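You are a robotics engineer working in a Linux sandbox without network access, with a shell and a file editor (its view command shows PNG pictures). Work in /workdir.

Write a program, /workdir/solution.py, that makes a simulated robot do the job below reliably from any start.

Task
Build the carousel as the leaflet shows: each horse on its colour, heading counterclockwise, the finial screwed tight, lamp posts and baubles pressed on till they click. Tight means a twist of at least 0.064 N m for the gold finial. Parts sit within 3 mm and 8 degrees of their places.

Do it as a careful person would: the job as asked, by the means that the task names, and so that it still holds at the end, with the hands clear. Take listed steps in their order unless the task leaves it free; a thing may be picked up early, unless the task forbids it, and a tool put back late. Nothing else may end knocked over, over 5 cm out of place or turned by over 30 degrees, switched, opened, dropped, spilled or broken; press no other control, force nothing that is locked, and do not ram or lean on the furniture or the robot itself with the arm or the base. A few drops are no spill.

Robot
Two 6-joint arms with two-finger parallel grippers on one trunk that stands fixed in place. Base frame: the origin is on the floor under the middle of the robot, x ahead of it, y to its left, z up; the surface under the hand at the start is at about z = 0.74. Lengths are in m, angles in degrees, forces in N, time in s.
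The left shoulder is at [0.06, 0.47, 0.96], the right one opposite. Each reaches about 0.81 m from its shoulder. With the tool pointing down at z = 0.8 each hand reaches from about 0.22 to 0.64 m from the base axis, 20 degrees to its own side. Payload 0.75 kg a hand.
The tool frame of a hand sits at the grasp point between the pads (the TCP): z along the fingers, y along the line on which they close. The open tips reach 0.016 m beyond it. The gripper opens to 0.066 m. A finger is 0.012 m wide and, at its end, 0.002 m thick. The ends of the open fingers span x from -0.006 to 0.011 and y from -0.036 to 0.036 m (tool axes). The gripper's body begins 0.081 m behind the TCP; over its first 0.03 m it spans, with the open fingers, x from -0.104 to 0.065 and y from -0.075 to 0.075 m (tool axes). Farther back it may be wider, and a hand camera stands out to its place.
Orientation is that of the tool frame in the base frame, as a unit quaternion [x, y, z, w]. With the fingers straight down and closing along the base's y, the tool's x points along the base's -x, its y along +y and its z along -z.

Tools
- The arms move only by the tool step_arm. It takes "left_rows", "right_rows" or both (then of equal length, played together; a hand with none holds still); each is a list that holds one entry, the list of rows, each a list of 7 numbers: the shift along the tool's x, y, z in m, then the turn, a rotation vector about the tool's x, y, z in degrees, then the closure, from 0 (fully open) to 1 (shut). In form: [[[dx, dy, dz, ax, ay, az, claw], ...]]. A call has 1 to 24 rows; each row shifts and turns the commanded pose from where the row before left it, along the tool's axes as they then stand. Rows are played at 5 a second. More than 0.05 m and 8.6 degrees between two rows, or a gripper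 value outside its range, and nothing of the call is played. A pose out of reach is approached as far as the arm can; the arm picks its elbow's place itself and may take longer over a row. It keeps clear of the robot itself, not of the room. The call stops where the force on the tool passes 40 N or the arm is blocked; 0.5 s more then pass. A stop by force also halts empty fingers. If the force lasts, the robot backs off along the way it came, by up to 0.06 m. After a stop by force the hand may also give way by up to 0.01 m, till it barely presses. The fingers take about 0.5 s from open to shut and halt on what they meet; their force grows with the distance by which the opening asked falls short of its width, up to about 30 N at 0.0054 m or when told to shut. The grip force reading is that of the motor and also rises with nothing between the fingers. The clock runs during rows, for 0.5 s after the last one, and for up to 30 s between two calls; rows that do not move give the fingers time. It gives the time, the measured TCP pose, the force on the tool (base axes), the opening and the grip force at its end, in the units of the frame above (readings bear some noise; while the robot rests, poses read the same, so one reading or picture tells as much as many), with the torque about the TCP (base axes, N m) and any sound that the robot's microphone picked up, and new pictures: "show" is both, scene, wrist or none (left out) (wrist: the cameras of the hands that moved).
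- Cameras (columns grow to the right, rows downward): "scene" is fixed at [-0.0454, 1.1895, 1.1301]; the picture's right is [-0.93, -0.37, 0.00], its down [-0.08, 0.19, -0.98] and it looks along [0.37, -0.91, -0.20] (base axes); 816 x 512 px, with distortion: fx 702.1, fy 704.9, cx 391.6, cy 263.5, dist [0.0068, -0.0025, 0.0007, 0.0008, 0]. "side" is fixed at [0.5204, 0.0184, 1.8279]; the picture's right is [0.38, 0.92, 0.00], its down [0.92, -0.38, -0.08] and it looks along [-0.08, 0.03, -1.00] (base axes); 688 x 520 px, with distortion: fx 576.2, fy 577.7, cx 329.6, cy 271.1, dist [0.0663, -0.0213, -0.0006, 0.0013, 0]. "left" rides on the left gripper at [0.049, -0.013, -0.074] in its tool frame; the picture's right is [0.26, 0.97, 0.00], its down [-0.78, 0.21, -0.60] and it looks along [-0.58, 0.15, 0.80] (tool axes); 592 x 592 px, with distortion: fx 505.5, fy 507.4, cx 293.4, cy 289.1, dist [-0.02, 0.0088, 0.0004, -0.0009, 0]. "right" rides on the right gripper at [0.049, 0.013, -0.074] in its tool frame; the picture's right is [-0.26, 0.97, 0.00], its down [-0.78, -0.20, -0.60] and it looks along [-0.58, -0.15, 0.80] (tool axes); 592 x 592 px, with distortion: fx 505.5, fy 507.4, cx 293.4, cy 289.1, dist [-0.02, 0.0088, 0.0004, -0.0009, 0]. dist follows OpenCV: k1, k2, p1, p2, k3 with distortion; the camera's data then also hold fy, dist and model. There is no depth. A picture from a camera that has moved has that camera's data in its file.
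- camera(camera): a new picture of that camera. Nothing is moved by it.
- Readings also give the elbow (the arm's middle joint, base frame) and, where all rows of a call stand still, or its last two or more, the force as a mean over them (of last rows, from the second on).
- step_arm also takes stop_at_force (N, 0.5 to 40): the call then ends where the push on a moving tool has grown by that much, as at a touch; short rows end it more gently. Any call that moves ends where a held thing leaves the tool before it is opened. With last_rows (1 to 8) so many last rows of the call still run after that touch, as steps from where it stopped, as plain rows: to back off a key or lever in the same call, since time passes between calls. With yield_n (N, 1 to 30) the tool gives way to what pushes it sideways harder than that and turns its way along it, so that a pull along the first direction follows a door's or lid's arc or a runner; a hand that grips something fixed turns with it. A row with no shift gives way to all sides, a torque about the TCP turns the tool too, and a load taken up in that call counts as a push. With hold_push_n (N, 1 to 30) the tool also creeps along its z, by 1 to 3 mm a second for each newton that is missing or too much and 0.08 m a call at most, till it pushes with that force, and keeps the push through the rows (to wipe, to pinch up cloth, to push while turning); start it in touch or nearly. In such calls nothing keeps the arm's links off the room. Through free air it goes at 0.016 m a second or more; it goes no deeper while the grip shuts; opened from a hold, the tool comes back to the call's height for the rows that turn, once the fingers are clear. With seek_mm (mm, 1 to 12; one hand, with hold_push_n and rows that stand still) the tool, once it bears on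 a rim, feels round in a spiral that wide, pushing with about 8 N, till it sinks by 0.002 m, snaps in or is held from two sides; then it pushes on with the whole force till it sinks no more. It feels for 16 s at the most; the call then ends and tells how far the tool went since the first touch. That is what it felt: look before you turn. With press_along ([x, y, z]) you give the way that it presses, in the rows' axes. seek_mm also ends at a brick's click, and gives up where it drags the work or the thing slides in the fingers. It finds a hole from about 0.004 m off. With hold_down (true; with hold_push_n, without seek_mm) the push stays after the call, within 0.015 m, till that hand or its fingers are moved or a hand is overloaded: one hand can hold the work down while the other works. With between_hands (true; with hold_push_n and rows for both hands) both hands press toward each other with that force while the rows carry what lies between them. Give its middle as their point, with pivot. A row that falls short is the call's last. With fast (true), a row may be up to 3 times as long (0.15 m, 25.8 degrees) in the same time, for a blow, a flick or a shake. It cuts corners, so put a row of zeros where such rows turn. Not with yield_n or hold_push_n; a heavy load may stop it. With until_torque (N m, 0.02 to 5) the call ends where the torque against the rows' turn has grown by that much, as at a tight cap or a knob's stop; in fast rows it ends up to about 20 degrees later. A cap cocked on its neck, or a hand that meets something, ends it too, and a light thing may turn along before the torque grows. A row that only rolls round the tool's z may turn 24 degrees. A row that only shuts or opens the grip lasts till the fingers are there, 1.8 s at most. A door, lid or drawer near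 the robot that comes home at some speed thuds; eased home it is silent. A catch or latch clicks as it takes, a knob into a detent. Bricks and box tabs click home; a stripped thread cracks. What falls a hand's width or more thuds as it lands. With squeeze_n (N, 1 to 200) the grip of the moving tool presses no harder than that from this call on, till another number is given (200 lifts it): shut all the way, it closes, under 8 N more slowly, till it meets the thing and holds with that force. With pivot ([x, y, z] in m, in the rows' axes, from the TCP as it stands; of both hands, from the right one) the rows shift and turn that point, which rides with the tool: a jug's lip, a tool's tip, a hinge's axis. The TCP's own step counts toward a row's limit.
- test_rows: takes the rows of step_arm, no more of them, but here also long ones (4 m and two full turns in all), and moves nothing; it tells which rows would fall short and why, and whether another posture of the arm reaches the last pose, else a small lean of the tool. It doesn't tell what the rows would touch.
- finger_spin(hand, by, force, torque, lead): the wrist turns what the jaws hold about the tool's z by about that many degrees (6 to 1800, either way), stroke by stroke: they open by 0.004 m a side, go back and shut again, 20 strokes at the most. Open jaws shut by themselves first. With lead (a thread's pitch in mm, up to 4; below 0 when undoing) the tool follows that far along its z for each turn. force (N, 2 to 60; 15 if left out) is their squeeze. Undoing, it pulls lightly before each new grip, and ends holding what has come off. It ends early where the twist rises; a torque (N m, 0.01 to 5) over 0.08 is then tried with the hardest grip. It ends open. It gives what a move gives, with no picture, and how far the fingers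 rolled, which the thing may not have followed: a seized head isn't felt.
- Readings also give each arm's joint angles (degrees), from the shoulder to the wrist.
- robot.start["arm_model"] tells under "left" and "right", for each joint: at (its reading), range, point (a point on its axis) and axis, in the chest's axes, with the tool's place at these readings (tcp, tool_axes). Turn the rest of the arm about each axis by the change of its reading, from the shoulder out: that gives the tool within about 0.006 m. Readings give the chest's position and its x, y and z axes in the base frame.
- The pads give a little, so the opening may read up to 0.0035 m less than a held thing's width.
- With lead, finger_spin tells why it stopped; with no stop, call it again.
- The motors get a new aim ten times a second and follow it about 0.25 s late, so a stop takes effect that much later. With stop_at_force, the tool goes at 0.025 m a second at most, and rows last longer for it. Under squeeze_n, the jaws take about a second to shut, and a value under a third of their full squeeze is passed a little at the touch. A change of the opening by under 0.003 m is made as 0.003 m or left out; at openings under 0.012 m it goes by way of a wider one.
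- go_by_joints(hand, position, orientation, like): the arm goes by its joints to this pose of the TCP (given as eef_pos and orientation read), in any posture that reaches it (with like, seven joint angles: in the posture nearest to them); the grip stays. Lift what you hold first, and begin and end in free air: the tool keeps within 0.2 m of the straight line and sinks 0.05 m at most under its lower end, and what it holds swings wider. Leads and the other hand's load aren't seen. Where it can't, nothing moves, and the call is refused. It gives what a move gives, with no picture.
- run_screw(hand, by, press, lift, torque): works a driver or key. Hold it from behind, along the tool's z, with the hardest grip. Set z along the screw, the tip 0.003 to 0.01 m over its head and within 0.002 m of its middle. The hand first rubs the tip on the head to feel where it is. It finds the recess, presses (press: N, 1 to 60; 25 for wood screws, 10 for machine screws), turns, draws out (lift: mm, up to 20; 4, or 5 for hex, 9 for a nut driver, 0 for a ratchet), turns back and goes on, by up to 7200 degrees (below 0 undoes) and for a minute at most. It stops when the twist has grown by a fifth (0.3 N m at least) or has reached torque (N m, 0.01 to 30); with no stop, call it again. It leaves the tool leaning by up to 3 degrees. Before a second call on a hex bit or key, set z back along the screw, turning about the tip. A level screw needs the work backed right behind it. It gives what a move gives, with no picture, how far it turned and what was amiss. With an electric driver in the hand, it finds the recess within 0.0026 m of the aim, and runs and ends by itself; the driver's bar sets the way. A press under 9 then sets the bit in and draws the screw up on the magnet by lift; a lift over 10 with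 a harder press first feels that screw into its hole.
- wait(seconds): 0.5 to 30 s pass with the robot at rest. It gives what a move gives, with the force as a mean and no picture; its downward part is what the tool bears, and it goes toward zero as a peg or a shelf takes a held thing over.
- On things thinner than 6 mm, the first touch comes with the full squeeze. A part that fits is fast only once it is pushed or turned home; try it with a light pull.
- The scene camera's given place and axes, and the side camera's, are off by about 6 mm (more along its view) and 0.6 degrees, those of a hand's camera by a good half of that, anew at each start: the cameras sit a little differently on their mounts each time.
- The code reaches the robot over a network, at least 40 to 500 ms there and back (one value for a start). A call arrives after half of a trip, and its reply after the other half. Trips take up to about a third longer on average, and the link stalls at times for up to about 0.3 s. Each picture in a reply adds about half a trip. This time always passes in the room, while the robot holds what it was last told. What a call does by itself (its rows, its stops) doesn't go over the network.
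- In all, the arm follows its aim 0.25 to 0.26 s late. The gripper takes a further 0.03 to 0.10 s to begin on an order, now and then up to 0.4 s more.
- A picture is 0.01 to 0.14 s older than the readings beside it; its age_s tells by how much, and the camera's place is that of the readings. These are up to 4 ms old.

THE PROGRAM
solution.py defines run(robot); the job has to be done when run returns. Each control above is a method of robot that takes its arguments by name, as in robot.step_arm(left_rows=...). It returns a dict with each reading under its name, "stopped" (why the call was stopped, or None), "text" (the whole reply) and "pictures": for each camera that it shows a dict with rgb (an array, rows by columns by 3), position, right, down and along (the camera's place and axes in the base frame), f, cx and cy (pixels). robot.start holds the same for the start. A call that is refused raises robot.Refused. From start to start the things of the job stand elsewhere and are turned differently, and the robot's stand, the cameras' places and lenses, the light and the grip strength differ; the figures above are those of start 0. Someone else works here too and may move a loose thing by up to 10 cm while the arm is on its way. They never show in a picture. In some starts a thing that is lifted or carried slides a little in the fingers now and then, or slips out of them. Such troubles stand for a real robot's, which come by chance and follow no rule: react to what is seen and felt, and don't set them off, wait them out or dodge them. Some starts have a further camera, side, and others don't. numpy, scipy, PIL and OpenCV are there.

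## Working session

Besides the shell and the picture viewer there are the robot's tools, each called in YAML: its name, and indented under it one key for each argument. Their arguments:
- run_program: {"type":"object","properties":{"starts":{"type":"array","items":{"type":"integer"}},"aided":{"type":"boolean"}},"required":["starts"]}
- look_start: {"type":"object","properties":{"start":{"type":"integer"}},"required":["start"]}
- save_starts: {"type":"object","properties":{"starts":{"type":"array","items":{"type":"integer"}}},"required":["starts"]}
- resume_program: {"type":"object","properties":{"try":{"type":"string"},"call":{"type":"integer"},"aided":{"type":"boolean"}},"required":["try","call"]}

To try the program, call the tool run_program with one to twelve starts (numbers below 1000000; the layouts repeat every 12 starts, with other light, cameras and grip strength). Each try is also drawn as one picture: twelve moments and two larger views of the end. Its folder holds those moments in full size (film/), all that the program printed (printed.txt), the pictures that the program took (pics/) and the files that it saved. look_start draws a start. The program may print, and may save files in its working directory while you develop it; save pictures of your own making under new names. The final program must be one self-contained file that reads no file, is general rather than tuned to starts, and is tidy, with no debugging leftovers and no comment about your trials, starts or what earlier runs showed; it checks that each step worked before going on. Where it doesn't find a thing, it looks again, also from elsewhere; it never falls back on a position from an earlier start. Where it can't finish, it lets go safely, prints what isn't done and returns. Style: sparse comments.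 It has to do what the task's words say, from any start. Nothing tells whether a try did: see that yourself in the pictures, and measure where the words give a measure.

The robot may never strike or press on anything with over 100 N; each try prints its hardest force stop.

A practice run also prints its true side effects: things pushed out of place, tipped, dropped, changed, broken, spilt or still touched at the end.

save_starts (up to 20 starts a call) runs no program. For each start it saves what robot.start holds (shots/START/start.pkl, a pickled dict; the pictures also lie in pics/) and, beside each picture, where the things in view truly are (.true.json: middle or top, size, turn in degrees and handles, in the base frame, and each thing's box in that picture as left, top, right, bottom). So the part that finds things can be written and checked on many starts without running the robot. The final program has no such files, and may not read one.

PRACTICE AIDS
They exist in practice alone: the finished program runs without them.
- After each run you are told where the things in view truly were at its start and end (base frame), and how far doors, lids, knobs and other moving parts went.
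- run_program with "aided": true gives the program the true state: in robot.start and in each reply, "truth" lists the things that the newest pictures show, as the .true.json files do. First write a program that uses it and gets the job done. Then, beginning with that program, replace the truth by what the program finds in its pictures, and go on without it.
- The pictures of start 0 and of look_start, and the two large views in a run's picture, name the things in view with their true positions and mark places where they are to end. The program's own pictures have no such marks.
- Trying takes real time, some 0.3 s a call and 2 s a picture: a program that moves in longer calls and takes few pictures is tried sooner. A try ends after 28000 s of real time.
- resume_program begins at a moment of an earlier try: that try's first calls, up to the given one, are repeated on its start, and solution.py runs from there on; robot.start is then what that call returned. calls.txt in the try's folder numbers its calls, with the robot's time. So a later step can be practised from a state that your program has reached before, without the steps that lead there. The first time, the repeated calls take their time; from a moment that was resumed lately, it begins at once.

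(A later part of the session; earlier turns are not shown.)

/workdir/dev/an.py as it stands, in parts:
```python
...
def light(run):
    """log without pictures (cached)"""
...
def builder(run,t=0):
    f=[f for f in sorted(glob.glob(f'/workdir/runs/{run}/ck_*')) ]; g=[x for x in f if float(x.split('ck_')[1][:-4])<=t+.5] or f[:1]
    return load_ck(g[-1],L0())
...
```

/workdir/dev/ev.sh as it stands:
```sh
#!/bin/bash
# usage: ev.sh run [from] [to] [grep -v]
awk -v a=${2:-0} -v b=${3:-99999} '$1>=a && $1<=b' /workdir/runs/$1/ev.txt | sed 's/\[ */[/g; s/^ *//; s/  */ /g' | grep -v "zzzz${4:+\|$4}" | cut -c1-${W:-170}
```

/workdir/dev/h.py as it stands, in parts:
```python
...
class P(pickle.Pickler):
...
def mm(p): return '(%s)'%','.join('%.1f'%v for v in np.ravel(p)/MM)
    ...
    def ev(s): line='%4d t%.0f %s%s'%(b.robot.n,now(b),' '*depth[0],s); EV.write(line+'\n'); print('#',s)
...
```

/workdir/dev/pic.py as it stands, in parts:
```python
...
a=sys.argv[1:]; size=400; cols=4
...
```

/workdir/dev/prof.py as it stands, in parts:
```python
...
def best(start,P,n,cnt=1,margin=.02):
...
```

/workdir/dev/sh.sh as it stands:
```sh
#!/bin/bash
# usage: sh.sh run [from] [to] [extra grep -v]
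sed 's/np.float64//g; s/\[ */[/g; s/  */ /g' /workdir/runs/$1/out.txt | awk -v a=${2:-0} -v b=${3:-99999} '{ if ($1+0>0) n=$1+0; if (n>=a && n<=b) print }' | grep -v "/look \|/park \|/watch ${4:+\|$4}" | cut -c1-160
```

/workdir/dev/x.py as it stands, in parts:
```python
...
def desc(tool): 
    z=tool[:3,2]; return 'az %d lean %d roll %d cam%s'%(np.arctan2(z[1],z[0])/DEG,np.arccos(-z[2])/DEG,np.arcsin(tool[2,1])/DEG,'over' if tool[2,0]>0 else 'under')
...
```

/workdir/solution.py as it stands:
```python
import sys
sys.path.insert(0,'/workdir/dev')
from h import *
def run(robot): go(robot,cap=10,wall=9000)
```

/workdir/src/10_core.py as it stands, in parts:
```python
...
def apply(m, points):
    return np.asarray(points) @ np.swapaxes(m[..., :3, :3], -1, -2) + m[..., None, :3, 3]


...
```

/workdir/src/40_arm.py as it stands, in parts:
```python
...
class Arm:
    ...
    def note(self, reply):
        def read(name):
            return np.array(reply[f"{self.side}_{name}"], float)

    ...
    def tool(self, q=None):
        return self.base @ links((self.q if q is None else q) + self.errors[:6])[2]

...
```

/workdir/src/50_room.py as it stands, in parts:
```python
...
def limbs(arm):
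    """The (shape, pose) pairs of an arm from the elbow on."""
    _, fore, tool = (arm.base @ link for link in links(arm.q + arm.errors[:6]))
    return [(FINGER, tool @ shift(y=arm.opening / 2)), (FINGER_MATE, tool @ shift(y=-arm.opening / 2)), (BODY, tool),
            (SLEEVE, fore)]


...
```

View /workdir/v/m.png

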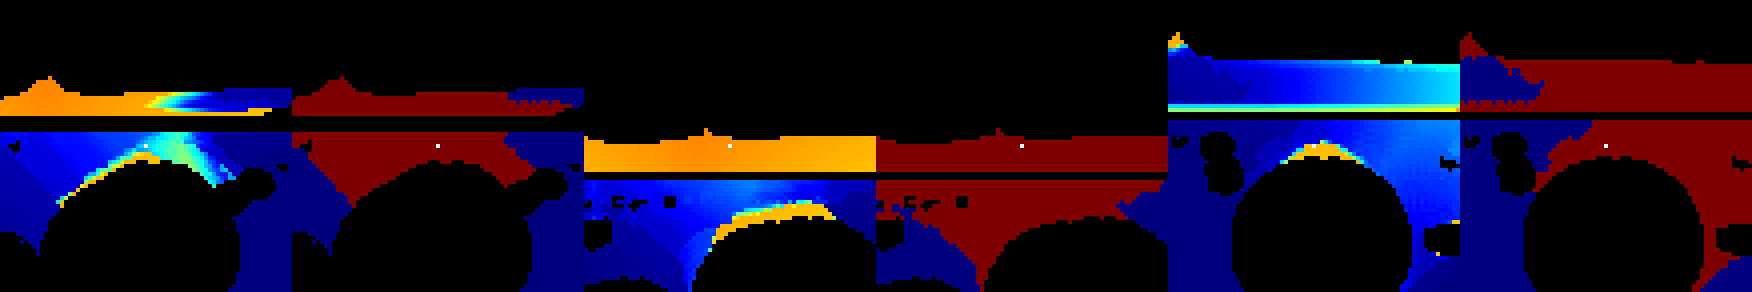

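```bash
cd /workdir && W=175 bash dev/ev.sh 027_start29 | grep -v "^[0-9]* t[0-9]* *\(seek\|sink\|peck\|press\|HEARD\)" | sed -n 3,200p | cut -c1-165 | awk 'NR<=105'
```

```text
76 t131 map_bench -> 36 views cpu61 canopy(-103,226,t0) purpleH(-122,-76,t0) pinkH(-60,-224,t0) tealH(-171,0,t0) lower(-111,-407,t1) upper(-182,-183,t90) whiteH? bau
111 t208 map_bench -> 52 views cpu73 canopy(-103,226,t0) purpleH(-122,-76,t0) pinkH(-60,-224,t0) tealH(-171,0,t0) lower(-111,-407,t1) upper(-182,-183,t90) whiteH(4,-
111 t208 make_way ck=208.2
111 t208 open_up bauble(105.7,13.3,-30.1)
111 t208 rake bauble(105.7,13.3,-30.1)
111 t208 grasp tealH (-171.8,-0.2,-5.8) r az 14 lean 61 roll 0 camunder op15
114 t229 sight -> (-175.3,-0.6,-5.6) [true-(2.6,0.6,-0.5) tilt0 yaw0 vs tilt0 yaw0]
125 t250 find bauble
132 t263 sight -> (102.7,38.7,-30.0) [true-(0.3,0.6,0.0) tilt86 yaw-167 vs tilt83 yaw89]
138 t278 find bauble
145 t290 sight -> (93.4,70.7,-29.9) [true-(0.5,-0.4,-0.1) tilt86 yaw-152 vs tilt83 yaw89]
145 t290 set_aside right
145 t290 put_down (-199.5,76.0,-50.0) tilt0 ()
153 t307 open_up post(137.0,-84.2,-42.7)
153 t307 move_aside post(142.3,-178.1,-43.1)
153 t307 grasp post (142.3,-178.1,-43.1) r az 40 lean 35 roll 0 camunder op28
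157 t321 sight -> (141.0,-178.1,-42.3) [true-(1.0,0.1,-0.7) tilt90 yaw-28 vs tilt89 yaw155]
163 t331 feel_hold -> op14.2 [true-(6.3,-4.0,-1.5) tilt91 yaw-36 vs tilt89 yaw134]
163 t331 set_aside right
163 t331 put_down (-196.0,-3.5,-43.2) tilt90 ()
164 t334 STOPPED hover/n3 stopped (right hand): the held thing left the tool; the commanded pose is now the measured one
164 t334 TROUBLE the lamp post slipped out of the hand @ hover move travel swing_far swing take_stock
164 t334 recover 
165 t335 find post
172 t347 TROUBLE the lamp post is not where it was @ build persist find sight
172 t347 make_way ck=346.7
172 t347 open_up post(137.0,-84.2,-42.7)
172 t347 move_aside post(91.1,-98.1,-31.0)
172 t347 grasp post (91.1,-98.1,-31.0) r az 71 lean 43 roll -7 camunder op24
174 t360 sight -> (90.1,-100.3,-29.8) [true-(0.9,2.3,-1.2) tilt90 yaw169 vs tilt89 yaw-10]
180 t369 feel_hold -> op12.5 [true-(0.9,1.8,0.4) tilt90 yaw169 vs tilt88 yaw-10]
180 t369 set_aside right
180 t369 put_down (-192.5,-87.9,-43.2) tilt90 ()
187 t385 open_up post(137.0,-84.2,-42.7)
187 t385 rake post(137.0,-84.2,-42.7)
187 t385 grasp pinkH (-60.0,-224.7,-0.7) r az 134 lean 46 roll 0 camover op15
191 t406 sight -> (-59.9,-224.9,-0.6) [true-(-0.1,-0.3,-0.4) tilt0 yaw-90 vs tilt0 yaw-90]
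202 t427 find post
210 t439 sight -> (137.6,-117.9,-43.0) [true-(0.4,-0.1,-0.0) tilt90 yaw0 vs tilt90 yaw179]
215 t451 find post
223 t463 sight -> (138.3,-152.6,-42.8) [true-(-0.3,-0.4,-0.2) tilt90 yaw1 vs tilt89 yaw-176]
231 t480 find post
239 t492 sight -> (137.2,-138.5,-43.3) [true-(0.8,-0.5,0.3) tilt90 yaw0 vs tilt89 yaw-178]
246 t509 find post
255 t523 sight -> (139.6,-169.0,-43.2) [true-(0.4,0.0,0.2) tilt90 yaw5 vs tilt90 yaw-176]
255 t523 set_aside right
255 t523 put_down (-67.5,-596.0,-50.0) tilt0 ()
262 t535 step 0 post ck=534.9 cpu142 wall1118 mem348
262 t535 grasp post (64.9,-266.3,-30.6) r az 76 lean 42 roll 0 camunder op20
266 t547 sight -> (64.3,-268.8,-30.0) [true-(0.7,1.8,-1.0) tilt90 yaw-14 vs tilt89 yaw165]
272 t557 feel_hold -> op12.5 [true-(1.0,1.4,0.1) tilt90 yaw-17 vs tilt90 yaw166]
282 t574 line_up -> az 28 lean 47 roll 0 camover [true-(-0.5,-0.2,0.2) tilt0 yaw-157 vs tilt0 yaw-97]
294 t597 line_up -> az 28 lean 47 roll 0 camover [true-(-0.2,-0.3,-0.2) tilt0 yaw-158 vs tilt0 yaw-97]
307 t615 step 1 post ck=614.6 cpu154 wall1303 mem348
307 t615 grasp post (-204.0,-68.0,-43.2) r az -60 lean 28 roll 0 camover op24
312 t624 sight -> (-202.3,-68.8,-42.4) [true-(-0.7,-0.2,-0.6) tilt90 yaw31 vs tilt89 yaw-147]
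318 t634 feel_hold -> op12.5 [true-(-0.5,0.1,-0.4) tilt90 yaw32 vs tilt88 yaw-146]
326 t648 line_up -> az 0 lean 61 roll 0 camunder [true-(-0.3,-0.2,0.1) tilt1 yaw-15 vs tilt1 yaw134]
339 t668 step 2 post ck=667.5 cpu159 wall1409 mem348
339 t668 grasp post (41.0,-174.3,-31.1) r az 109 lean 36 roll 7 camunder op24
344 t679 sight -> (41.3,-174.4,-30.9) [true-(-0.3,0.4,-0.1) tilt90 yaw9 vs tilt90 yaw-171]
350 t690 feel_hold -> op12.5 [true-(-0.4,1.2,0.7) tilt90 yaw7 vs tilt86 yaw-163]
358 t704 line_up -> az 9 lean 49 roll 1 camover [true-(0.0,-0.4,0.7) tilt4 yaw-173 vs tilt4 yaw-7]
372 t726 step 3 post ck=725.9 cpu165 wall1531 mem348
372 t726 grasp post (139.6,-169.0,-43.2) r az 0 lean 35 roll 0 camunder op57
377 t736 sight -> (139.3,-169.2,-43.2) [true-(0.7,0.2,0.2) tilt90 yaw5 vs tilt89 yaw-174]
383 t746 feel_hold -> op45.2 [true-(0.2,-0.2,-0.1) tilt90 yaw6 vs tilt89 yaw-168]
383 t746 put_down (-230.5,16.4,-43.2) tilt90 ()
390 t758 grasp post (-219.0,-3.5,-43.2) r az 119 lean 15 roll 0 camover op24
393 t763 sight -> (-215.5,-0.5,-43.4) [true-(-0.5,0.5,0.4) tilt90 yaw29 vs tilt89 yaw-149]
399 t773 feel_hold -> op12.5 [true-(-0.7,-0.5,-0.0) tilt90 yaw29 vs tilt93 yaw-155]
410 t790 line_up -> az 65 lean 79 roll 0 camunder [true-(1.1,0.6,0.4) tilt2 yaw146 vs tilt2 yaw21]
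425 t812 step 4 purpleH ck=811.8 cpu172 wall1695 mem348
425 t812 grasp purpleH (-122.8,-76.1,-6.0) l az -34 lean 33 roll 0 camover op15
428 t824 sight -> (-123.0,-76.1,-5.7) [true-(-0.3,-0.2,-0.3) tilt0 yaw-87 vs tilt0 yaw-86]
433 t833 put_down (-220.5,1.0,-50.0) tilt0 ()
444 t850 grasp purpleH (-220.8,1.0,-6.0) r az 119 lean 40 roll 0 camover op15
448 t860 sight -> (-220.7,0.2,-5.8) [true-(0.4,-0.2,-0.2) tilt0 yaw180 vs tilt0 yaw179]
468 t893 line_up -> az 29 lean 39 roll 0 camover [true-(0.6,0.3,0.0) tilt0 yaw90 vs tilt0 yaw90]
483 t917 inspect -> (0.0,0.1,0.2) [-0.1 -0. 0.2] [true-(1.0,-0.1,-0.2) tilt0 yaw90 vs tilt0 yaw90]
483 t917 step 5 whiteH ck=916.8 cpu186 wall1871 mem348
483 t917 grasp whiteH (5.0,-225.1,-0.9) r az 127 lean 40 roll 0 camunder op15
488 t930 TROUBLE the white horse is not where it was @ persist step set_in fetch grasp sight
488 t930 recover 
489 t931 find whiteH
495 t940 TROUBLE the white horse is not where it was @ build persist find sight
564 t1043 step 5 whiteH ck=1043.3 cpu223 wall2083 mem348
564 t1043 TROUBLE no white horse is to be found @ build persist step set_in choose
564 t1043 recover 
565 t1053 find whiteH
571 t1062 TROUBLE the white horse is not where it was @ build persist find sight
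640 t1163 step 5 whiteH ck=1163.4 cpu255 wall2298 mem348
640 t1163 TROUBLE no white horse is to be found @ build persist step set_in choose
640 t1163 recover 
641 t1174 find whiteH
647 t1183 TROUBLE the white horse is not where it was @ build persist find sight
716 t1286 step 5 whiteH ck=1285.7 cpu286 wall2490 mem348
716 t1286 TROUBLE no white horse is to be found @ build persist step set_in choose
716 t1286 recover 
717 t1295 find whiteH
723 t1304 TROUBLE the white horse is not where it was @ build persist find sight
792 t1408 step 5 whiteH ck=1407.8 cpu320 wall2673 mem348
792 t1408 TROUBLE no white horse is to be found @ build persist step set_in choose
792 t1408 recover 
793 t1418 find whiteH
```

```bash
cd /workdir/dev && cat > t75.py <<'E'
from an import *
run,name=sys.argv[1:3]
L=light(run); b=builder(run); last=None
for n,l in enumerate(L):
    r=l[2]
    if r and r.get('truth') and r.get('pictures'):
        for t in r['truth']:
            if name in t['name']:
                c=np.array(t['centre'])-b.O
                if last is None or norm(c-last)>.002: print(n,'t%.0f'%r['time_s'],mm(c),t['tilt'],t['yaw'],'(prev seen at call %s)'%(ln if last is not None else ''))
                last=c; ln=n
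print(sorted({t['name'] for l in L if l[2] for t in l[2].get('truth') or []}))
E
python3 t75.py 027_start29 white; python3 pic.py -s 330 -c 4 027_start29:488,491,493,495
```

```text
0 t0 (5.0,-230.0,-1.0) 0 -90.0 (prev seen at call )
217 t454 (5.0,-264.0,-26.0) 68 -90.0 (prev seen at call 210)
['gold finial', 'lamp post', 'lower column', 'pink horse', 'purple bauble', 'purple horse', 'striped canopy', 'teal horse', 'upper column', 'white horse']
```

```bash
cd /workdir && bash dev/sh.sh 027_start29 208 218 | cut -c1-220; cat dev/t73.py
```

```text
208 t436 move_to_best/n3 r op2.3 g33 F[-10. -6. 0.] part [83.1 -152. -4.2] tilt [-28.5 19.5]
209 t438 move_to_best/n3 r op2.3 g34 F[-9. -11. -1.] part [125.5 -124.7 98.5] tilt [-29.9 42.1]
210 t439 look/n3 r op2.3 g33 F[-9. -11. -0.] part [125.8 -124.8 98.7] tilt [-29.9 42.1]
 refine g/sight lamp post q0.78 [137.3 -94.9 -42.9] tilt [0.6 -57.3] change [0.3 4.3 0. ] [0.7 0. 0.6] [0, 0, 0]
 refine g/sight lamp post q0.79 [137.3 -94.9 -42.9] tilt [0.6 -57.3] change [-0.3 0.7 0.3] [0.8 0. 0.7] [0, 0, 0]
 refine g/sight lamp post q0.29 [137.6 -137. -42.7] tilt [-0.6 57.3] change [0.1 4.6 0.5] [-0. -0. 0.7] [0, 0, 0]
# sight -> (137.6,-117.9,-43.0) [true-(0.4,-0.1,-0.0) tilt90 yaw0 vs tilt90 yaw179]
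# seek -> missing 
211 t443 hover/n3 r op2.3 g33 F[-13. -6. 2.] part [133.8 -90.2 -17.9] tilt [0.7 0.6]
212 t446 land/n3 r op2.3 g32 F[-12. -5. 2.] part [136.8 -86.5 -40.9] tilt [0.2 0.2]
213 t448 land/n3 r op2.3 g34 F[-12. -6. 3.] part [137.4 -87.5 -45.8] tilt [0. 0.1]
214 t450 g2/n3 r op2.3 g33 F[12. 6. -4.] part [138. -123.7 -45.2] tilt [-0.3 -0.2]
215 t451 lift/n3 r op2.3 g33 F[1. 0. -5.] part [137.3 -123.6 -9.5] tilt [-0.5 -0.4]
# find post
216 t453 move_to_best/n3 r op2.3 g33 F[-15. -6. 0.] part [166.5 -235.6 -10.9] tilt [-4.4 21.4]
217 t454 look/n3 r op2.3 g32 F[-14. -6. -0.] part [166.5 -235.9 -10.9] tilt [-4.5 21.4]
218 t457 move_to_best/n3 r op2.3 g33 F[10. 1. -3.] part [160.5 -231.8 79.1] tilt [-44.5 -3.8]
from an import *
run='027_start32'; b=builder(run,1521); L=light(run); a=b.arms[1]
a.note(L[875][2]); q0=a.q; print(desc(a.tool()),np.round(q0/DEG)); print(L[876][0],L[876][1]); op=a.opening
a.note(L[876][2]); q1=a.q; print(np.round(q1/DEG))
T=b.surroundings(a); tree=cKDTree(np.concatenate([apply(p,s.points) for s,p in b.things()]))
for s in np.linspace(0,.6,13):
    a.q=q0+(q1-q0)*s; out=[]
    for sh,po in limbs(a):
        d,i=tree.query(apply(po,sh.points)); k=d.argmin(); out.append('%.0f%s>%s'%(d[k]/MM,np.round(sh.points[k]/MM).astype(int),np.round(tree.data[i[k]]/MM).astype(int)))
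    print('%.2f'%s,np.round(a.tool()[:3,3]/MM),[int(T.passes(a,a.q[None],m)[0]) for m in TRAVEL_MARGINS],out[0].split('[')[0],out[1].split('[')[0],out[2])
```

```bash
cd /workdir/dev && cat > t76.py <<'E'
"""t76 run side from to name : model clearance between the arm and a part along the calls"""
from an import *
run,side,a0,a1,name=sys.argv[1:6]; a0,a1=int(a0),int(a1)
L=light(run); b=builder(run,L[a0][2]['time_s']); a=b.arms[side=='r']
P=[p for p in b.parts if name in p.kind.name]
tree=cKDTree(np.concatenate([apply(p.pose,p.shape.points) for p in P]))
for n in range(a0,a1+1):
    a.note(L[n-1][2]); q0=a.q; a.note(L[n][2]); q1=a.q; best=[]
    for s in np.linspace(0,1,21):
        a.q=q0+(q1-q0)*s
        for nm,(sh,po) in zip('ffBS',limbs(a)):
            d,i=tree.query(apply(po,sh.points)); k=d.argmin(); best.append((d[k],s,nm,np.round(sh.points[k]/MM).astype(int),np.round(tree.data[i[k]]/MM).astype(int)))
    d=min(best,key=lambda t:t[0]); a.q=q1
    print(n,L[n][0],'%.0fmm s%.2f %s %s>%s'%(d[0]/MM,*d[1:]),desc(a.tool()),np.round(q1/DEG).astype(int))
E
python3 t76.py 027_start29 r 209 218 white; python3 pic.py -s 330 -c 4 027_start29:210,217,488,491
```

```text
209 go_by_joints 71mm s0.00 f [-24 -26 -48]>[   4 -224   43] az 0 lean 50 roll 50 camunder [ 47  49  51 -47  51 156]
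210 step_arm 155mm s0.00 B [-113  -18  -99]>[   4 -224   43] az 0 lean 50 roll 50 camunder [ 47  49  51 -47  51 156]
211 go_by_joints 32mm s1.00 B [-113    4 -116]>[   7 -224   43] az 45 lean 46 roll 0 camover [ 30  54  53  23  30 146]
212 step_arm 21mm s0.95 B [-113    4 -116]>[   7 -224   42] az 45 lean 46 roll 0 camover [ 30  57  53  25  28 143]
213 step_arm 18mm s1.00 B [-107   -3 -134]>[   4 -224   43] az 45 lean 47 roll 0 camover [ 30  57  53  26  27 143]
214 step_arm 0mm s0.80 B [-113  -18 -117]>[   5 -223   39] az 44 lean 47 roll 0 camover [ 26  53  62  35  24 131]
215 step_arm 4mm s0.15 B [-113  -18 -117]>[   5 -227   43] az 44 lean 47 roll 0 camover [ 26  49  62  31  27 136]
216 go_by_joints 20mm s0.00 B [-113  -18  -99]>[   7 -224   43] az 29 lean 35 roll 16 camover [ 22  50  55   6  39 137]
217 step_arm 78mm s1.00 B [-17 -77 -75]>[   7 -224   43] az 29 lean 35 roll 16 camover [ 22  50  55   6  39 137]
218 go_by_joints 61mm s0.25 B [-15 -77 -73]>[   7 -226   43] az 59 lean 63 roll 51 camover [ 9 35 88 83 45  8]
```

```bash
cd /workdir && for s in 25 26 28 31 32 33 34 35; do echo "== $s: $(grep ' wind ' runs/027_start$s/ev.txt | head -1 | cut -c1-90)"; grep "stroke left" runs/027_start$s/ev.txt | sed 's/.*stroke left//' | awk '{a[NR]=$0} END{printf "%s | %s ...(%d) ",a[1],a[2],NR; for(i=NR-4;i<=NR;i++) printf "| %s ",a[i]; print ""}'; done; echo == 30; grep "stroke left\| wind \|TROUBLE" runs/027_start30/ev.txt | sed 's/.*stroke left//' | cut -c1-80 | tr '\n' '|'
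```

```text
== 25:  679 t1313  wind right n20 az 109 lean 39 roll 0 camunder
6.0 M 0.10 0.08 0.08 -0.09 | 6.0 M 0.12 0.11 0.16 ...(18) | 1.6 M 0.10 0.12 0.11 | 1.3 M 0.09 0.10 0.11 | 0.8 M 0.14 0.05 0.08 | 0.4 M 0.11 0.07 0.23 | 0.1 M 0.23 
== 26:  727 t1241  wind left n20 az 31 lean 39 roll 0 camunder
6.0 M 0.09 0.10 0.08 -0.10 | 6.0 M 0.09 0.11 0.13 ...(18) | 1.6 M 0.08 0.09 0.12 | 1.3 M 0.09 0.08 0.09 | 0.6 M 0.06 0.04 0.13 | 0.3 M 0.08 0.10 0.22 | 0.2 M 0.24 
== 28:  654 t1158  wind left n13 az 0 lean 39 roll 0 camunder
5.8 M 0.06 0.04 -0.08 | 5.6 M 0.09 0.04 ...(28) | 0.2 M 0.08 0.04 | 0.0 M 0.11 0.05 | 0.0 M 0.13 0.13 | 0.0 M 0.07 0.06 -0.07 | 0.0 M 0.17 0.19 
== 31:  648 t1215  wind left n20 az 32 lean 39 roll 0 camunder
6.0 M 0.07 0.06 0.06 -0.07 | 6.0 M 0.07 0.08 0.08 ...(18) | 1.2 M 0.06 0.09 0.12 | 0.6 M 0.09 0.06 0.13 | 0.4 M 0.10 0.10 0.09 | 0.0 M 0.13 0.11 0.16 | 0.0 M 0.23 0.20 
== 32:  714 t1225  wind right n13 az 92 lean 39 roll 0 camunder
6.0 M 0.04 0.10 -0.10 | 6.0 M 0.07 0.10 ...(27) | 0.9 M 0.11 0.11 | 0.6 M 0.09 0.07 | 0.3 M 0.10 0.10 | 0.2 M 0.05 0.15 | 0.0 M 0.22 0.22 
== 33:  717 t1522  wind left n13 az -1 lean 39 roll 0 camunder
6.0 M 0.07 0.12 -0.04 | 6.0 M 0.10 0.08 ...(30) | 0.4 M 0.08 0.15 | 0.2 M 0.12 0.18 | 0.4 M 0.13 0.10 | 0.3 M 0.14 0.12 | 0.3 M 0.18 0.22 
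== 34:  695 t1390  wind right n20 az 109 lean 39 roll 0 camunder
6.0 M 0.08 0.09 0.05 -0.10 | 6.0 M 0.12 0.07 0.08 ...(18) | 1.8 M 0.09 0.05 0.09 | 1.1 M 0.09 0.13 0.08 | 0.9 M 0.05 0.08 0.09 | 0.4 M 0.04 0.13 0.18 | 0.3 M 0.18 
== 35:  735 t1400  wind right n21 az 114 lean 39 roll 0 camunder
6.0 M 0.02 0.05 0.04 0.04 -0.08 | 6.0 M 0.09 0.05 0.14 0.11 ...(17) | 1.7 M 0.08 0.03 0.06 0.07 | 1.3 M 0.09 0.07 0.06 0.07 | 1.0 M 0.09 0.06 0.06 0.12 | 0.5 M 0.11 0.03 0.11 0.07 | 0.2 M 0.25 0.17 
== 30
 624 t1146  wind left n13 az 0 lean 39 roll 0 camunder|6.0 M 0.03 0.09 -0.06|6.0 M 0.06 0.09|5.9 M 0.07 0.09|5.9 M 0.04 0.11|5.4 M 0.09 0.13|5.4 M 0.07 0.10|5.0 M 0.08 0.09|4.8 M 0.06 0.09|4.5 M 0.08 0.10|4.4 M 0.03 0.14|3.9 M 0.09 0.08|3.9 M 0.05 0.10|3.6 M 0.10 0.06|3.3 M 0.12 0.11|3.0 M 0.06 0.08|2.8 M 0.07 0.06|2.6 M 0.04 0.11|2.3 M 0.07 0.10|2.1 M 0.03 0.09|1.7 M 0.06 0.09|1.4 M 0.09 0.12|1.2 M 0.07 0.08|1.0 M 0.05 0.11|0.7 M 0.10 0.11|0.4 M 0.08 0.10|0.3 M 0.05 0.15|0.2 M 0.10 0.15|0.0 M 0.10 0.16| 795 t1471   TROUBLE the left arm was stopped @ step screw wind glide play take_| 809 t1495  wind right n13 az 89 lean 39 roll 0 camunder|0.0 M 0.05 0.07 0.11 -0.10|0.2 M 0.14 0.19|0.3 M 0.15 0.16|0.0 M 0.11 0.13|0.3 M 0.14 0.13|0.0 M 0.16 0.16|0.0 M |0.1 M 0.13 0.17|0.1 M 0.09 0.11|0.3 M 0.12 0.18|0.2 M 0.18 0.16|0.2 M |0.1 M 0.18 0.15|0.1 M |0.2 M 0.13 0.13|0.1 M 0.16 0.14|0.1 M |0.1 M 0.16 0.22| 890 t1660  wind -> z125.6|
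```

```bash
cd /workdir && grep -ln until_torque src_bak*/*.py dev/*.py runs/*/solution.py 2>/dev/null | head -20; ls -d runs/02[1-5]*; grep -n "until_torque" -B22 -A14 $(grep -ln until_torque src_bak*/*.py | tail -1) | tail -60 | cut -c1-170
```

```text
src_bak7/40_arm.py
src_bak7/85_fitting.py
runs/022_start0/solution.py
runs/021_start4
runs/021_start5
runs/022_start0
runs/023_start0
runs/024_start0
runs/024_start1
runs/024_start11
runs/024_start2
runs/024_start4
runs/024_start5
runs/024_start7
runs/024_start8
runs/025_start7
194-            if quality < 0.35:
195-                raise Trouble("the finial is not to be seen")
196-            left = np.clip(pose[2, 3] - home[2, 3], 0, THREAD)
197-            finial.pose, stroke = raised(home, left), raised(tools, left - MM)
198-            stopped = self.twist_once(arm, stroke, FINIAL_SQUEEZE + 4 * min(idle // (3 * np.pi), 2))
199-            arm.rest(2, opening, squeeze_n=200)
200-            if stopped:
201-                arm.lift(HOVER)
202-            else:
203-                arm.glide(*raised(stroke[::-1], MM))
204-            stops = (stops + 1) * stopped
205-            idle += (left < 1.5 * MM) * len(tools) * SPIN_STEP
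206-            if stops >= 2 and left < 2 * MM:
207-                return
208-        raise Trouble("the finial does not get tight")
209-
210-    def twist_once(self, arm, stroke, squeeze):
211-        """Grips the finial and turns it; True if the stroke ended at the torque."""
212-        arm.rest(4, 0, squeeze_n=squeeze)
213-        if abs(arm.opening - 23 * MM) > 2.4 * MM:
214-            arm.rest(2, FINIAL.width + FINGER_ROOM, squeeze_n=200)
215-            raise Trouble("the fingers have missed the finial")
216:        arm.glide(*stroke[1:], until_torque=FINIAL_TORQUE)
217-        return bool(arm.reply["stopped"])
```

```bash
cd /workdir && python3 - <<'E'
import sys,glob; sys.path.insert(0,'dev')
from an import *
for run in sorted(glob.glob('runs/02[2-5]_*')):
    try: L=light(run[5:])
    except Exception as e: print(run,e); continue
    o=[(n,l[1].get('until_torque'),(l[2] or {}).get('stopped')) for n,l in enumerate(L) if l[1] and l[1].get('until_torque')]
    if o: print(run,len(o),' '.join('%d:%s%s'%(n,t,'!' if s else '') for n,t,s in o)); print([s for n,t,s in o if s][:1])
E
```

```text
runs/022_start0 22 12:0.05 17:0.05 22:0.05 27:0.05 32:0.05 37:0.08 42:0.08 47:0.08 52:0.08 57:0.08 62:0.08 67:0.08 72:0.08 77:0.08 82:0.08 87:0.08 92:0.08 97:0.08 102:0.08 107:0.08 112:0.08! 117:0.08
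['stopped in row 20 (left hand): the torque grew by the amount asked; the commanded pose is now the measured one']
runs/024_start4 [Errno 2] No such file or directory: '/workdir/runs/024_start4/log.pkl'
runs/024_start8 [Errno 2] No such file or directory: '/workdir/runs/024_start8/log.pkl'
runs/025_start7 21 143:0.08 148:0.08 153:0.08 158:0.08 163:0.08 168:0.08 173:0.08 178:0.08 183:0.08 188:0.08 193:0.08 198:0.08 203:0.08 208:0.08 213:0.08 218:0.08! 228:0.08 233:0.08! 243:0.08 248:0.08! 259:0.08!
['stopped in row 19 (left hand): the torque grew by the amount asked; the commanded pose is now the measured one']
```

```bash
cd /workdir && python3 - <<'E'
import sys,glob; sys.path.insert(0,'dev')
from an import *
for run,ns in (('022_start0',range(102,119)),('025_start7',range(208,262))):
    L=light(run)
    for n in ns:
        l=L[n]; r=l[2]
        if l[1].get('until_torque'):
            s='left' if 'left_rows' in l[1] else 'right'
            print(n,len(l[1][s+'_rows'][0]),(r['stopped'] or '')[:18],'M',np.round(r[s+'_moment'],2),'F',np.round(r[s+'_contact_force']),'op',r[s+'_opening'],'g',r[s+'_grip_force'],'sq',L[n-1][1].get('squeeze_n'), r.get('heard'))
E
grep -h "grip_force\|op[0-9]" runs/027_start30/out.txt | sed -n '/wind\|g2/p' | awk '$1>=770 && $1<=800' | cut -c1-150
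```

```text
102 21  M [ 0.07 -0.03  0.16] F [-14.   6.   0.] op 0.0231 g 4.1 sq 6 None
107 21  M [-0.05  0.03  0.17] F [-15.   7.   0.] op 0.0231 g 5.6 sq 8 None
112 21 stopped in row 20  M [ 0.08  0.1  -0.11] F [11. -4.  3.] op 0.0234 g 10.6 sq 10 None
117 21  M [-0.03  0.07  0.17] F [-15.   6.   0.] op 0.0147 g 14.0 sq 14 None
208 20  M [-0.15 -0.02  0.12] F [-11.   5.   1.] op 0.0232 g 12.6 sq 14.0 None
213 19  M [-0.13 -0.07  0.09] F [-11.   4.   0.] op 0.0228 g 12.7 sq 14.0 None
218 20 stopped in row 19  M [ 0.05  0.07 -0.12] F [10. -4.  3.] op 0.0226 g 12.1 sq 14.0 None
228 19  M [-0.08 -0.01  0.25] F [-13.   6.   0.] op 0.023 g 16.3 sq 18.0 None
233 20 stopped in row 3 ( M [-0.06 -0.11 -0.07] F [-8. 10. -1.] op 0.023 g 16.4 sq 18.0 None
243 19  M [-0.05  0.05  0.3 ] F [-14.   6.   0.] op 0.023 g 16.2 sq 18.0 None
248 20 stopped in row 18  M [ 0.06 -0.14  0.07] F [-4.  1. -1.] op 0.0091 g 16.1 sq 18.0 None
259 19 stopped in row 3 ( M [-0.07 -0.14 -0.07] F [-8.  9.  1.] op 0.023 g 20.2 sq 22.0 None
770 t1423 g2/n3 l op22.4 g13 F[ 10. -12.  -0.] tool [ -2.7   1.  149.2]
771 t1425 g2/n3 l op22.4 g12 F[-12.   8.   1.] tool [ -0.4   2.4 148.9]
772 t1426 wind/n3 l op34.7 g0 F[-14.  10.  -1.] tool [ -0.4   3.3 147.1]
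773 t1429 g2/n3 l op34.7 g0 F[-10.  14.  -0.] tool [ -2.9   0.6 147.8]
775 t1432 wind/n3 l op22.4 g13 F[ 3. -6.  3.] tool [ -1.4   0.2 149.7]
776 t1434 g2/n3 l op22.4 g13 F[  9. -11.   1.] tool [ -1.3   1.2 149.6]
777 t1436 g2/n3 l op22.4 g13 F[-13.   9.   0.] tool [  0.2   2.7 149.3]
778 t1437 wind/n3 l op34.7 g0 F[-14.  11.  -2.] tool [ -0.    3.  147.1]
779 t1440 g2/n3 l op34.7 g0 F[-10.  14.  -2.] tool [ -2.7  -0.9 147.3]
781 t1444 wind/n3 l op22.4 g12 F[ 5. -9.  4.] tool [ -1.2  -1.1 148.8]
782 t1446 g2/n3 l op23.1 g14 F[  8. -10.  -1.] tool [ -0.6   2.3 148.3]
783 t1447 g2/n3 l op22.8 g14 F[-14.   9.  -0.] tool [  0.2   2.7 148.1]
784 t1448 wind/n3 l op34.7 g0 F[-15.  10.  -2.] tool [  0.1   2.3 147.7]
785 t1452 g2/n3 l op34.7 g0 F[-3.  6.  1.] tool [ -2.5   0.8 147. ]
787 t1455 wind/n3 l op22.8 g13 F[ 1. -1.  2.] tool [ -2.    0.6 147.5]
788 t1457 g2/n3 l op23.1 g14 F[  9. -12.  -0.] tool [ -1.    1.9 147.3]
789 t1459 g2/n3 l op22.8 g13 F[-13.   8.   0.] tool [ -0.1   3.1 146.9]
790 t1460 wind/n3 l op34.7 g0 F[-14.  11.  -2.] tool [ -0.2   2.9 147.3]
791 t1463 g2/n3 l op34.7 g0 F[-10.  15.  -2.] tool [ -1.7   0.4 147.4]
793 t1466 wind/n3 l op22.8 g15 F[-0.  2.  1.] tool [ -0.2  -0.3 146.6]
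794 t1469 g2/n3 l op20.8 g16 F[ 4. -7. -1.] tool [ -1.1   3.1 147.5]
795 t1471 g2/n3 l op9.2 g16 F[-10.   6.  -3.] tool [ -3.4  -0.3 150.3] STOP stopped in row 6 (left hand): the held thing left the tool; the commanded 
```

```bash
cd /workdir && grep -n "thumb" runs/027_start26/ev.txt | head -3; W=150 bash dev/ev.sh 027_start26 | awk '/step [0-3] post/{p=1} /step 4/{p=0} p' | grep -v "feel_hold\|sight" | cut -c1-140 | head -75
```

```text
22: 135 t251  thumb post(47.1,46.8,24.1)
24: 152 t276   TROUBLE the left arm was stopped @ persist step thumb press play take_stock
29: 157 t284  thumb post(46.9,47.0,24.1)
75 t128 step 0 post ck=128.4 cpu63 wall460 mem300
75 t128 grasp post (33.3,-224.2,-31.3) r az -25 lean 43 roll 0 camunder op24
84 t172 put_down (-160.1,47.0,-43.2) tilt90 ()
91 t184 grasp post (-180.0,35.5,-43.2) l az 30 lean 42 roll 0 camunder op24
95 t191 grasp post (-178.2,40.5,-42.5) l az 30 lean 42 roll 0 camunder op24
111 t217 line_up -> az -96 lean 47 roll 0 camover [true-(0.0,0.1,0.6) tilt1 yaw102 vs tilt0 yaw75]
117 t229 peck -> True (0.8,-0.6,2.5)
120 t232 sink -> True (0.2,-0.6,0.8)
127 t239 press -> clicks+0 z-floor -0.3 F[-8. 2. 27.]
135 t251 inspect -> (0.1,-0.2,1.1) [0.2 -0.1 -0. ] [true-(-0.1,0.2,-0.1) tilt0 yaw102 vs tilt0 yaw75]
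135 t251 thumb post(47.1,46.8,24.1)
152 t276 STOPPED press/n3 stopped in row 2 (left hand): the force on the tool passed its limit at 40 N (the readings are from after the stop
152 t276 TROUBLE the left arm was stopped @ persist step thumb press play take_stock
152 t276 recover 
153 t277 find 
153 t277 step 0 post ck=276.7 cpu72 wall744 mem300
157 t284 inspect -> (-0.1,0.0,1.1) [0.3 0. 0. ] [true-(0.1,-0.0,-0.1) tilt0 yaw104 vs tilt0 yaw75]
157 t284 thumb post(46.9,47.0,24.1)
175 t313 STOPPED press/n3 stopped in row 2 (left hand): the force on the tool passed its limit at 40 N (the readings are from after the stop
175 t313 TROUBLE the left arm was stopped @ persist step thumb press play take_stock
175 t313 recover 
176 t314 find 
176 t314 step 0 post ck=314.3 cpu73 wall822 mem300
182 t324 inspect -> (-0.1,-0.1,1.1) [0.3 -0.1 0. ] [true-(0.1,0.1,-0.1) tilt0 yaw103 vs tilt0 yaw75]
182 t324 thumb post(46.9,46.9,24.1)
198 t346 STOPPED press/n3 stopped in row 2 (left hand): the force on the tool passed its limit at 40 N (the readings are from after the stop
198 t346 TROUBLE the left arm was stopped @ persist step thumb press play take_stock
198 t346 recover 
199 t348 find 
199 t348 step 0 post ck=347.6 cpu75 wall889 mem300
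204 t356 inspect -> (-0.0,-0.0,1.1) [0.3 -0.1 -0. ] [true-(0.0,0.0,-0.1) tilt0 yaw109 vs tilt0 yaw75]
204 t356 thumb post(47.0,47.0,24.1)
221 t380 STOPPED press/n3 stopped in row 2 (left hand): the force on the tool passed its limit at 40 N (the readings are from after the stop
221 t380 TROUBLE the left arm was stopped @ persist step thumb press play take_stock
221 t380 recover 
222 t381 find 
222 t381 step 0 post ck=381.4 cpu77 wall958 mem300
227 t390 inspect -> (-0.0,-0.2,1.1) [0.3 0. 0. ] [true-(0.0,-0.8,-0.1) tilt0 yaw105 vs tilt0 yaw75]
227 t390 thumb post(47.0,46.8,24.1)
239 t409 HEARD snap
239 t409 press -> clicks+1 z-floor 7.2 F[-7. 3. 26.]
241 t411 step 1 post ck=411.3 cpu79 wall1016 mem300
241 t411 grasp post (119.2,104.8,-30.9) l az -69 lean 40 roll 0 camunder op28
261 t442 line_up -> az -1 lean 49 roll -2 camover [true-(0.1,-0.3,0.4) tilt1 yaw-173 vs tilt1 yaw-37]
264 t448 peck -> True (-0.3,0.8,0.8)
267 t451 sink -> True (0.3,-0.2,0.1)
273 t457 HEARD snap
273 t457 press -> clicks+1 z-floor 3.4 F[1. -0. 23.]
276 t461 step 2 post ck=461.0 cpu83 wall1128 mem300
276 t461 grasp post (94.9,-133.1,-31.7) r az 29 lean 35 roll 0 camover op24
285 t478 put_down (-45.0,-424.0,-43.3) tilt90 ()
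294 t493 grasp post (-45.0,-401.0,-43.3) r az -76 lean 28 roll 7 camunder op24
298 t499 grasp post (-43.1,-396.6,-41.2) r az -76 lean 27 roll 7 camunder op24
315 t526 line_up -> az 73 lean 62 roll 2 camover [true-(0.2,0.3,0.3) tilt1 yaw-85 vs tilt0 yaw-127]
321 t538 peck -> True (-0.5,-0.4,0.6)
324 t540 sink -> True (0.7,1.0,0.2)
328 t544 HEARD snap
328 t544 press -> clicks+1 z-floor 3.0 F[-3. -6. 22.]
331 t548 step 3 post ck=548.3 cpu93 wall1322 mem300
331 t548 grasp post (129.8,-238.2,-37.0) r az 59 lean 45 roll 13 camunder op57
342 t568 put_down (-25.1,-412.5,-43.2) tilt90 ()
350 t584 grasp post (-45.0,-401.0,-43.2) r az -29 lean 42 roll 0 camunder op24
354 t591 grasp post (-43.7,-393.5,-42.1) r az -29 lean 41 roll 0 camunder op24
371 t621 line_up -> az 14 lean 45 roll 2 camover [true-(-0.3,-0.0,0.5) tilt2 yaw-174 vs tilt2 yaw-29]
375 t630 peck -> True (-0.1,-0.2,1.9)
378 t633 sink -> True (1.0,1.0,0.8)
380 t635 HEARD snap
380 t635 press -> clicks+1 z-floor 4.3 F[-5. -10. 17.]
```

```bash
cd /workdir && bash dev/sh.sh 027_start26 120 153 | grep -v refine | cut -c1-120; bash dev/sh.sh 027_start26 231 240 | grep -v refine| cut -c1-120; grep -h "thumb" -A3 runs/02[67]_*/ev.txt | grep "press ->\|STOPPED" | cut -c1-90
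```

```text
120 t232 sink/n3 l op12.6 g27 F[-15. 4. 6.] part [48. 45.8 0.8] tilt [0.1 0.1]
# sink -> True (0.2,-0.6,0.8)
121 t233 press/n3 l op12.6 g27 F[-0. 2. 11.] part [48.5 44.4 0.4] tilt [0.2 0.5]
122 t234 press/n3 l op12.6 g28 F[-2. 0. 15.] part [48.7 43.7 0. ] tilt [0.3 0.7]
123 t235 press/n3 l op12.6 g27 F[-4. 1. 17.] part [49. 42.1 -0.6] tilt [0.5 1.1]
124 t236 press/n3 l op12.6 g27 F[0. 1. 19.] part [49.1 42. -0.6] tilt [0.5 1.1]
125 t237 press/n3 l op12.6 g27 F[-5. 1. 24.] part [48.7 41.4 -1.5] tilt [0.7 1.2]
126 t238 press/n3 l op12.6 g27 F[6. -1. 24.] part [47.5 40.3 -3.5] tilt [0.7 1.2]
127 t239 press/n3 l op12.6 g26 F[-8. 2. 27.] part [47.1 40.7 -5.3] tilt [0.9 1. ]
# press -> clicks+0 z-floor -0.3 F[-8. 2. 27.]
128 t240 slacken/n3 l op12.6 g27 F[-5. 3. 2.] part [46.9 40.5 -4.3] tilt [1. 1.3]
129 t241 let_go/n3 l op24.5 g0 F[-6. 2. 1.] tool [49.5 55. 40.1]
130 t243 lift/n3 l op24.5 g0 F[1. -1. -5.] tool [50.4 54.5 74.4]
131 t245 move_to_best/n3 r op66.0 g0 F[10. 10. -3.] tool [-25.2 -30.6 76.4]
132 t246 move_to_best/n3 r op66.0 g0 F[-10. -13. 2.] tool [-30.8 23. 61.5]
133 t247 look/n3 r op66.0 g0 F[-9. -11. 2.] tool [-30.6 23.3 61.9]
134 t250 move_to_best/n3 r op66.0 g0 F[2. 3. -1.] tool [67.5 -70.4 72.6]
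135 t251 look/n3 r op66.0 g0 F[8. 7. -3.] tool [67.9 -69.4 73.6]
# inspect -> (0.1,-0.2,1.1) [0.2 -0.1 -0. ] [true-(-0.1,0.2,-0.1) tilt0 yaw102 vs tilt0 yaw75]
# thumb post(47.1,46.8,24.1)
136 t254 park/n3 r op66.0 g0 F[6. 1. 3.] tool [-187.7 -566. 261.5]
137 t256 hover/n3 l op24.5 g0 F[1. -0. -5.] tool [45.8 47.8 96.6]
138 t258 thumb/n3 l op4.8 g0 F[-1. 0. -4.] tool [46.6 47.9 98.8]
139 t260 land/n3 l op4.8 g0 F[-12. 7. -0.] tool [45.4 48.6 67.9]
140 t262 land/n3 l op4.8 g0 F[-12. 8. 0.] tool [46.3 48.6 68.7]
141 t264 land/n3 l op5.1 g0 F[-5. 4. 2.] tool [46.7 47.8 62.1]
142 t265 press/n3 l op5.1 g0 F[-9. 6. 8.] tool [46.9 47.6 61.4]
143 t266 press/n3 l op5.1 g1 F[-3. 3. 12.] tool [47.6 46.7 60.9]
144 t267 press/n3 l op5.1 g1 F[-6. 4. 16.] tool [48.9 46.2 60.5]
145 t268 press/n3 l op5.4 g0 F[-4. 2. 18.] tool [49.1 46. 60.4]
146 t269 press/n3 l op5.4 g1 F[9. -5. 24.] tool [49.1 45. 60.3]
147 t270 press/n3 l op5.4 g1 F[7. -2. 27.] tool [49.2 45.1 60.3]
148 t271 press/n3 l op5.4 g1 F[-10. 6. 28.] tool [48.8 45.9 60.1]
149 t272 press/n3 l op5.4 g2 F[-11. 7. 32.] tool [49.1 46.3 59.9]
150 t273 press/n3 l op5.8 g2 F[-4. 4. 34.] tool [49. 46.8 59.8]
151 t274 press/n3 l op5.8 g2 F[-5. 3. 37.] tool [49.4 46.4 59.8]
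152 t276 press/n3 l op6.1 g3 F[-1. -1. 2.] tool [49.7 46.6 61.4] STOP stopped in row 2 (left hand): the force on the too
# STOPPED press/n3 stopped in row 2 (left hand): the force on the tool passed its limit at 40 N (the readings are from a
# TROUBLE the left arm was stopped @ persist step thumb press play take_stock
Trouble: the left arm was stopped.
# recover 
153 t277 lift/n3 l op4.8 g0 F[1. 1. -4.] tool [52.5 44.3 92.7] {'stops so far': '1, the hardest at 40 N'}
# find 
# step 0 post ck=276.7 cpu72 wall744 mem300
231 t399 land/n3 l op4.8 g0 F[-10. 3. 1.] tool [44.8 49.5 69.4] {'stops so far': '4, the hardest at 40 N'}
232 t401 land/n3 l op4.8 g0 F[-10. 3. 2.] tool [46. 49. 69.6] {'stops so far': '4, the hardest at 40 N'}
233 t403 land/n3 l op4.8 g0 F[-10. 4. 3.] tool [46.9 47.7 64.1] {'stops so far': '4, the hardest at 40 N'}
234 t404 press/n3 l op5.1 g0 F[-8. 4. 9.] tool [47.4 48. 63.5] {'stops so far': '4, the hardest at 40 N'}
235 t405 press/n3 l op5.1 g0 F[-3. 1. 13.] tool [48.4 47.5 63.1] {'stops so far': '4, the hardest at 40 N'}
236 t406 press/n3 l op5.1 g0 F[-7. 2. 16.] tool [49. 47.2 62.8] {'stops so far': '4, the hardest at 40 N'}
237 t407 press/n3 l op5.1 g1 F[1. -1. 18.] tool [49.8 46.9 62.6] {'stops so far': '4, the hardest at 40 N'}
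238 t408 press/n3 l op5.1 g1 F[-4. 1. 22.] tool [49.6 46.9 62.4] {'stops so far': '4, the hardest at 40 N'}
239 t409 press/n3 l op5.4 g1 F[-7. 3. 26.] tool [48.6 47.4 61.7] {'heard': 'snap', 'stops so far': '4, the hardest at 40
# HEARD snap
# press -> clicks+1 z-floor 7.2 F[-7. 3. 26.]
240 t410 slacken/n3 l op5.4 g2 F[1. 0. 3.] tool [48.6 47.5 62.1] {'stops so far': '4, the hardest at 40 N'}
 923 t1820   press -> clicks+1 z-floor 4.7 F[-8. -8. 20.]
 987 t1785   press -> clicks+1 z-floor 3.6 F[-6. -6.  8.]
1097 t1942   press -> clicks+1 z-floor 3.4 F[-7. -8. 13.]
 152 t276   STOPPED press/n3 stopped in row 2 (left hand): the force on the tool passed it
 175 t313   STOPPED press/n3 stopped in row 2 (left hand): the force on the tool passed it
 198 t346   STOPPED press/n3 stopped in row 2 (left hand): the force on the tool passed it
 221 t380   STOPPED press/n3 stopped in row 2 (left hand): the force on the tool passed it
 239 t409   press -> clicks+1 z-floor 7.2 F[-7.  3. 26.]
 288 t541   STOPPED press/n3 stopped in row 2 (left hand): the force on the tool passed it
 309 t584   press -> clicks+1 z-floor 6.2 F[-1.  1. 24.]
1094 t1891   press -> clicks+1 z-floor 4.5 F[-6. -9. 10.]
```

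```bash
cd /workdir && python3 - <<'E'
import sys,glob; sys.path.insert(0,'dev')
from an import *
for run in sorted(glob.glob('runs/02[67]_*')):
    L=light(run[5:]); ev=open(run+'/ev.txt').read().split('\n')
    w=[int(l.split()[0]) for l in ev if ' wind ' in l and '->' not in l]; e=[int(l.split()[0]) for l in ev if ' wind ->' in l]
    if not e: continue
    def yaw(n,name):
        for l in L[n::-1]:
            for t in (l[2] or {}).get('truth') or []:
                if t['name']==name and l[2].get('pictures'): return '%.0f'%((t['yaw']+45)%90-45)
    ins=[l.split('inspect ->')[1].split('[true')[0] for l in ev if 'inspect' in l and int(l.split()[0])<=w[0]][-2]
    print(run[5:],ins,[[yaw(n,k) for k in('lower column','upper column','striped canopy')] for n in(w[0],w[0]+40,e[-1],len(L)-1)])
E
```

```text
026_start13  (0.2,-0.2,0.3) [-0.   0.7 -3.2]  [['0', '1', '-1'], ['-3', '-5', '-7'], ['-3', '-2', '-4'], ['1', '2', '0']]
026_start14  (-0.2,-0.3,0.4) [-0.1  0.2  0. ]  [['0', '0', '3'], ['-2', '-5', '-2'], ['-2', '-4', '-1'], ['-2', '-2', '1']]
026_start16  (1.2,-0.1,0.3) [ 0.2  0.3 -0.2]  [['-1', '-1', '4'], ['-3', '-6', '-1'], ['-4', '-7', '-2'], ['-1', '-1', '4']]
026_start18  (0.1,-0.3,0.1) [ 0.1  0.8 -0.1]  [['0', '0', '2'], ['-3', '-5', '-3'], ['-3', '-5', '-6'], ['-1', '-3', '-3']]
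026_start19  (0.7,-0.5,0.1) [ 0.1  0.4 -0.7]  [['0', '0', '3'], ['-3', '-6', '-3'], ['-3', '-1', '1'], ['-1', '-1', '1']]
026_start20  (0.7,-0.1,-0.1) [ 0.1  0.3 -0.1]  [['1', '1', '2'], ['-3', '-6', '-5'], ['-3', '-6', '-5'], ['1', '2', '2']]
026_start21  (-0.4,0.8,0.1) [-0.4  0.2 -0.3]  [['0', '0', '2'], ['-3', '-6', '-4'], ['-3', '-4', '-3'], ['-2', '-5', '-3']]
027_start25  (0.5,-0.1,0.3) [0.2 0.2 1.7]  [['0', '0', '4'], ['-3', '-6', '-3'], ['-3', '-4', '-1'], ['-2', '-2', '1']]
027_start26  (0.1,-0.4,0.5) [ 0.4  0.1 -0.3]  [['0', '-1', '2'], ['-3', '-6', '-4'], ['-3', '-4', '-3'], ['-1', '-2', '-1']]
027_start28  (0.4,-0.6,0.2) [ 0.   0.2 -0.8]  [['-1', '-1', '1'], ['-3', '-6', '-5'], ['-3', '-2', '-1'], ['0', '-1', '0']]
027_start30  (0.6,-0.1,0.2) [0.1 0.3 5.8]  [['0', '0', '8'], ['-3', '-6', '2'], ['-3', '-6', '2'], ['-2', '-2', '6']]Traceback (most recent call last):
  File "<stdin>", line 11, in <module>
IndexError: list index out of range
```

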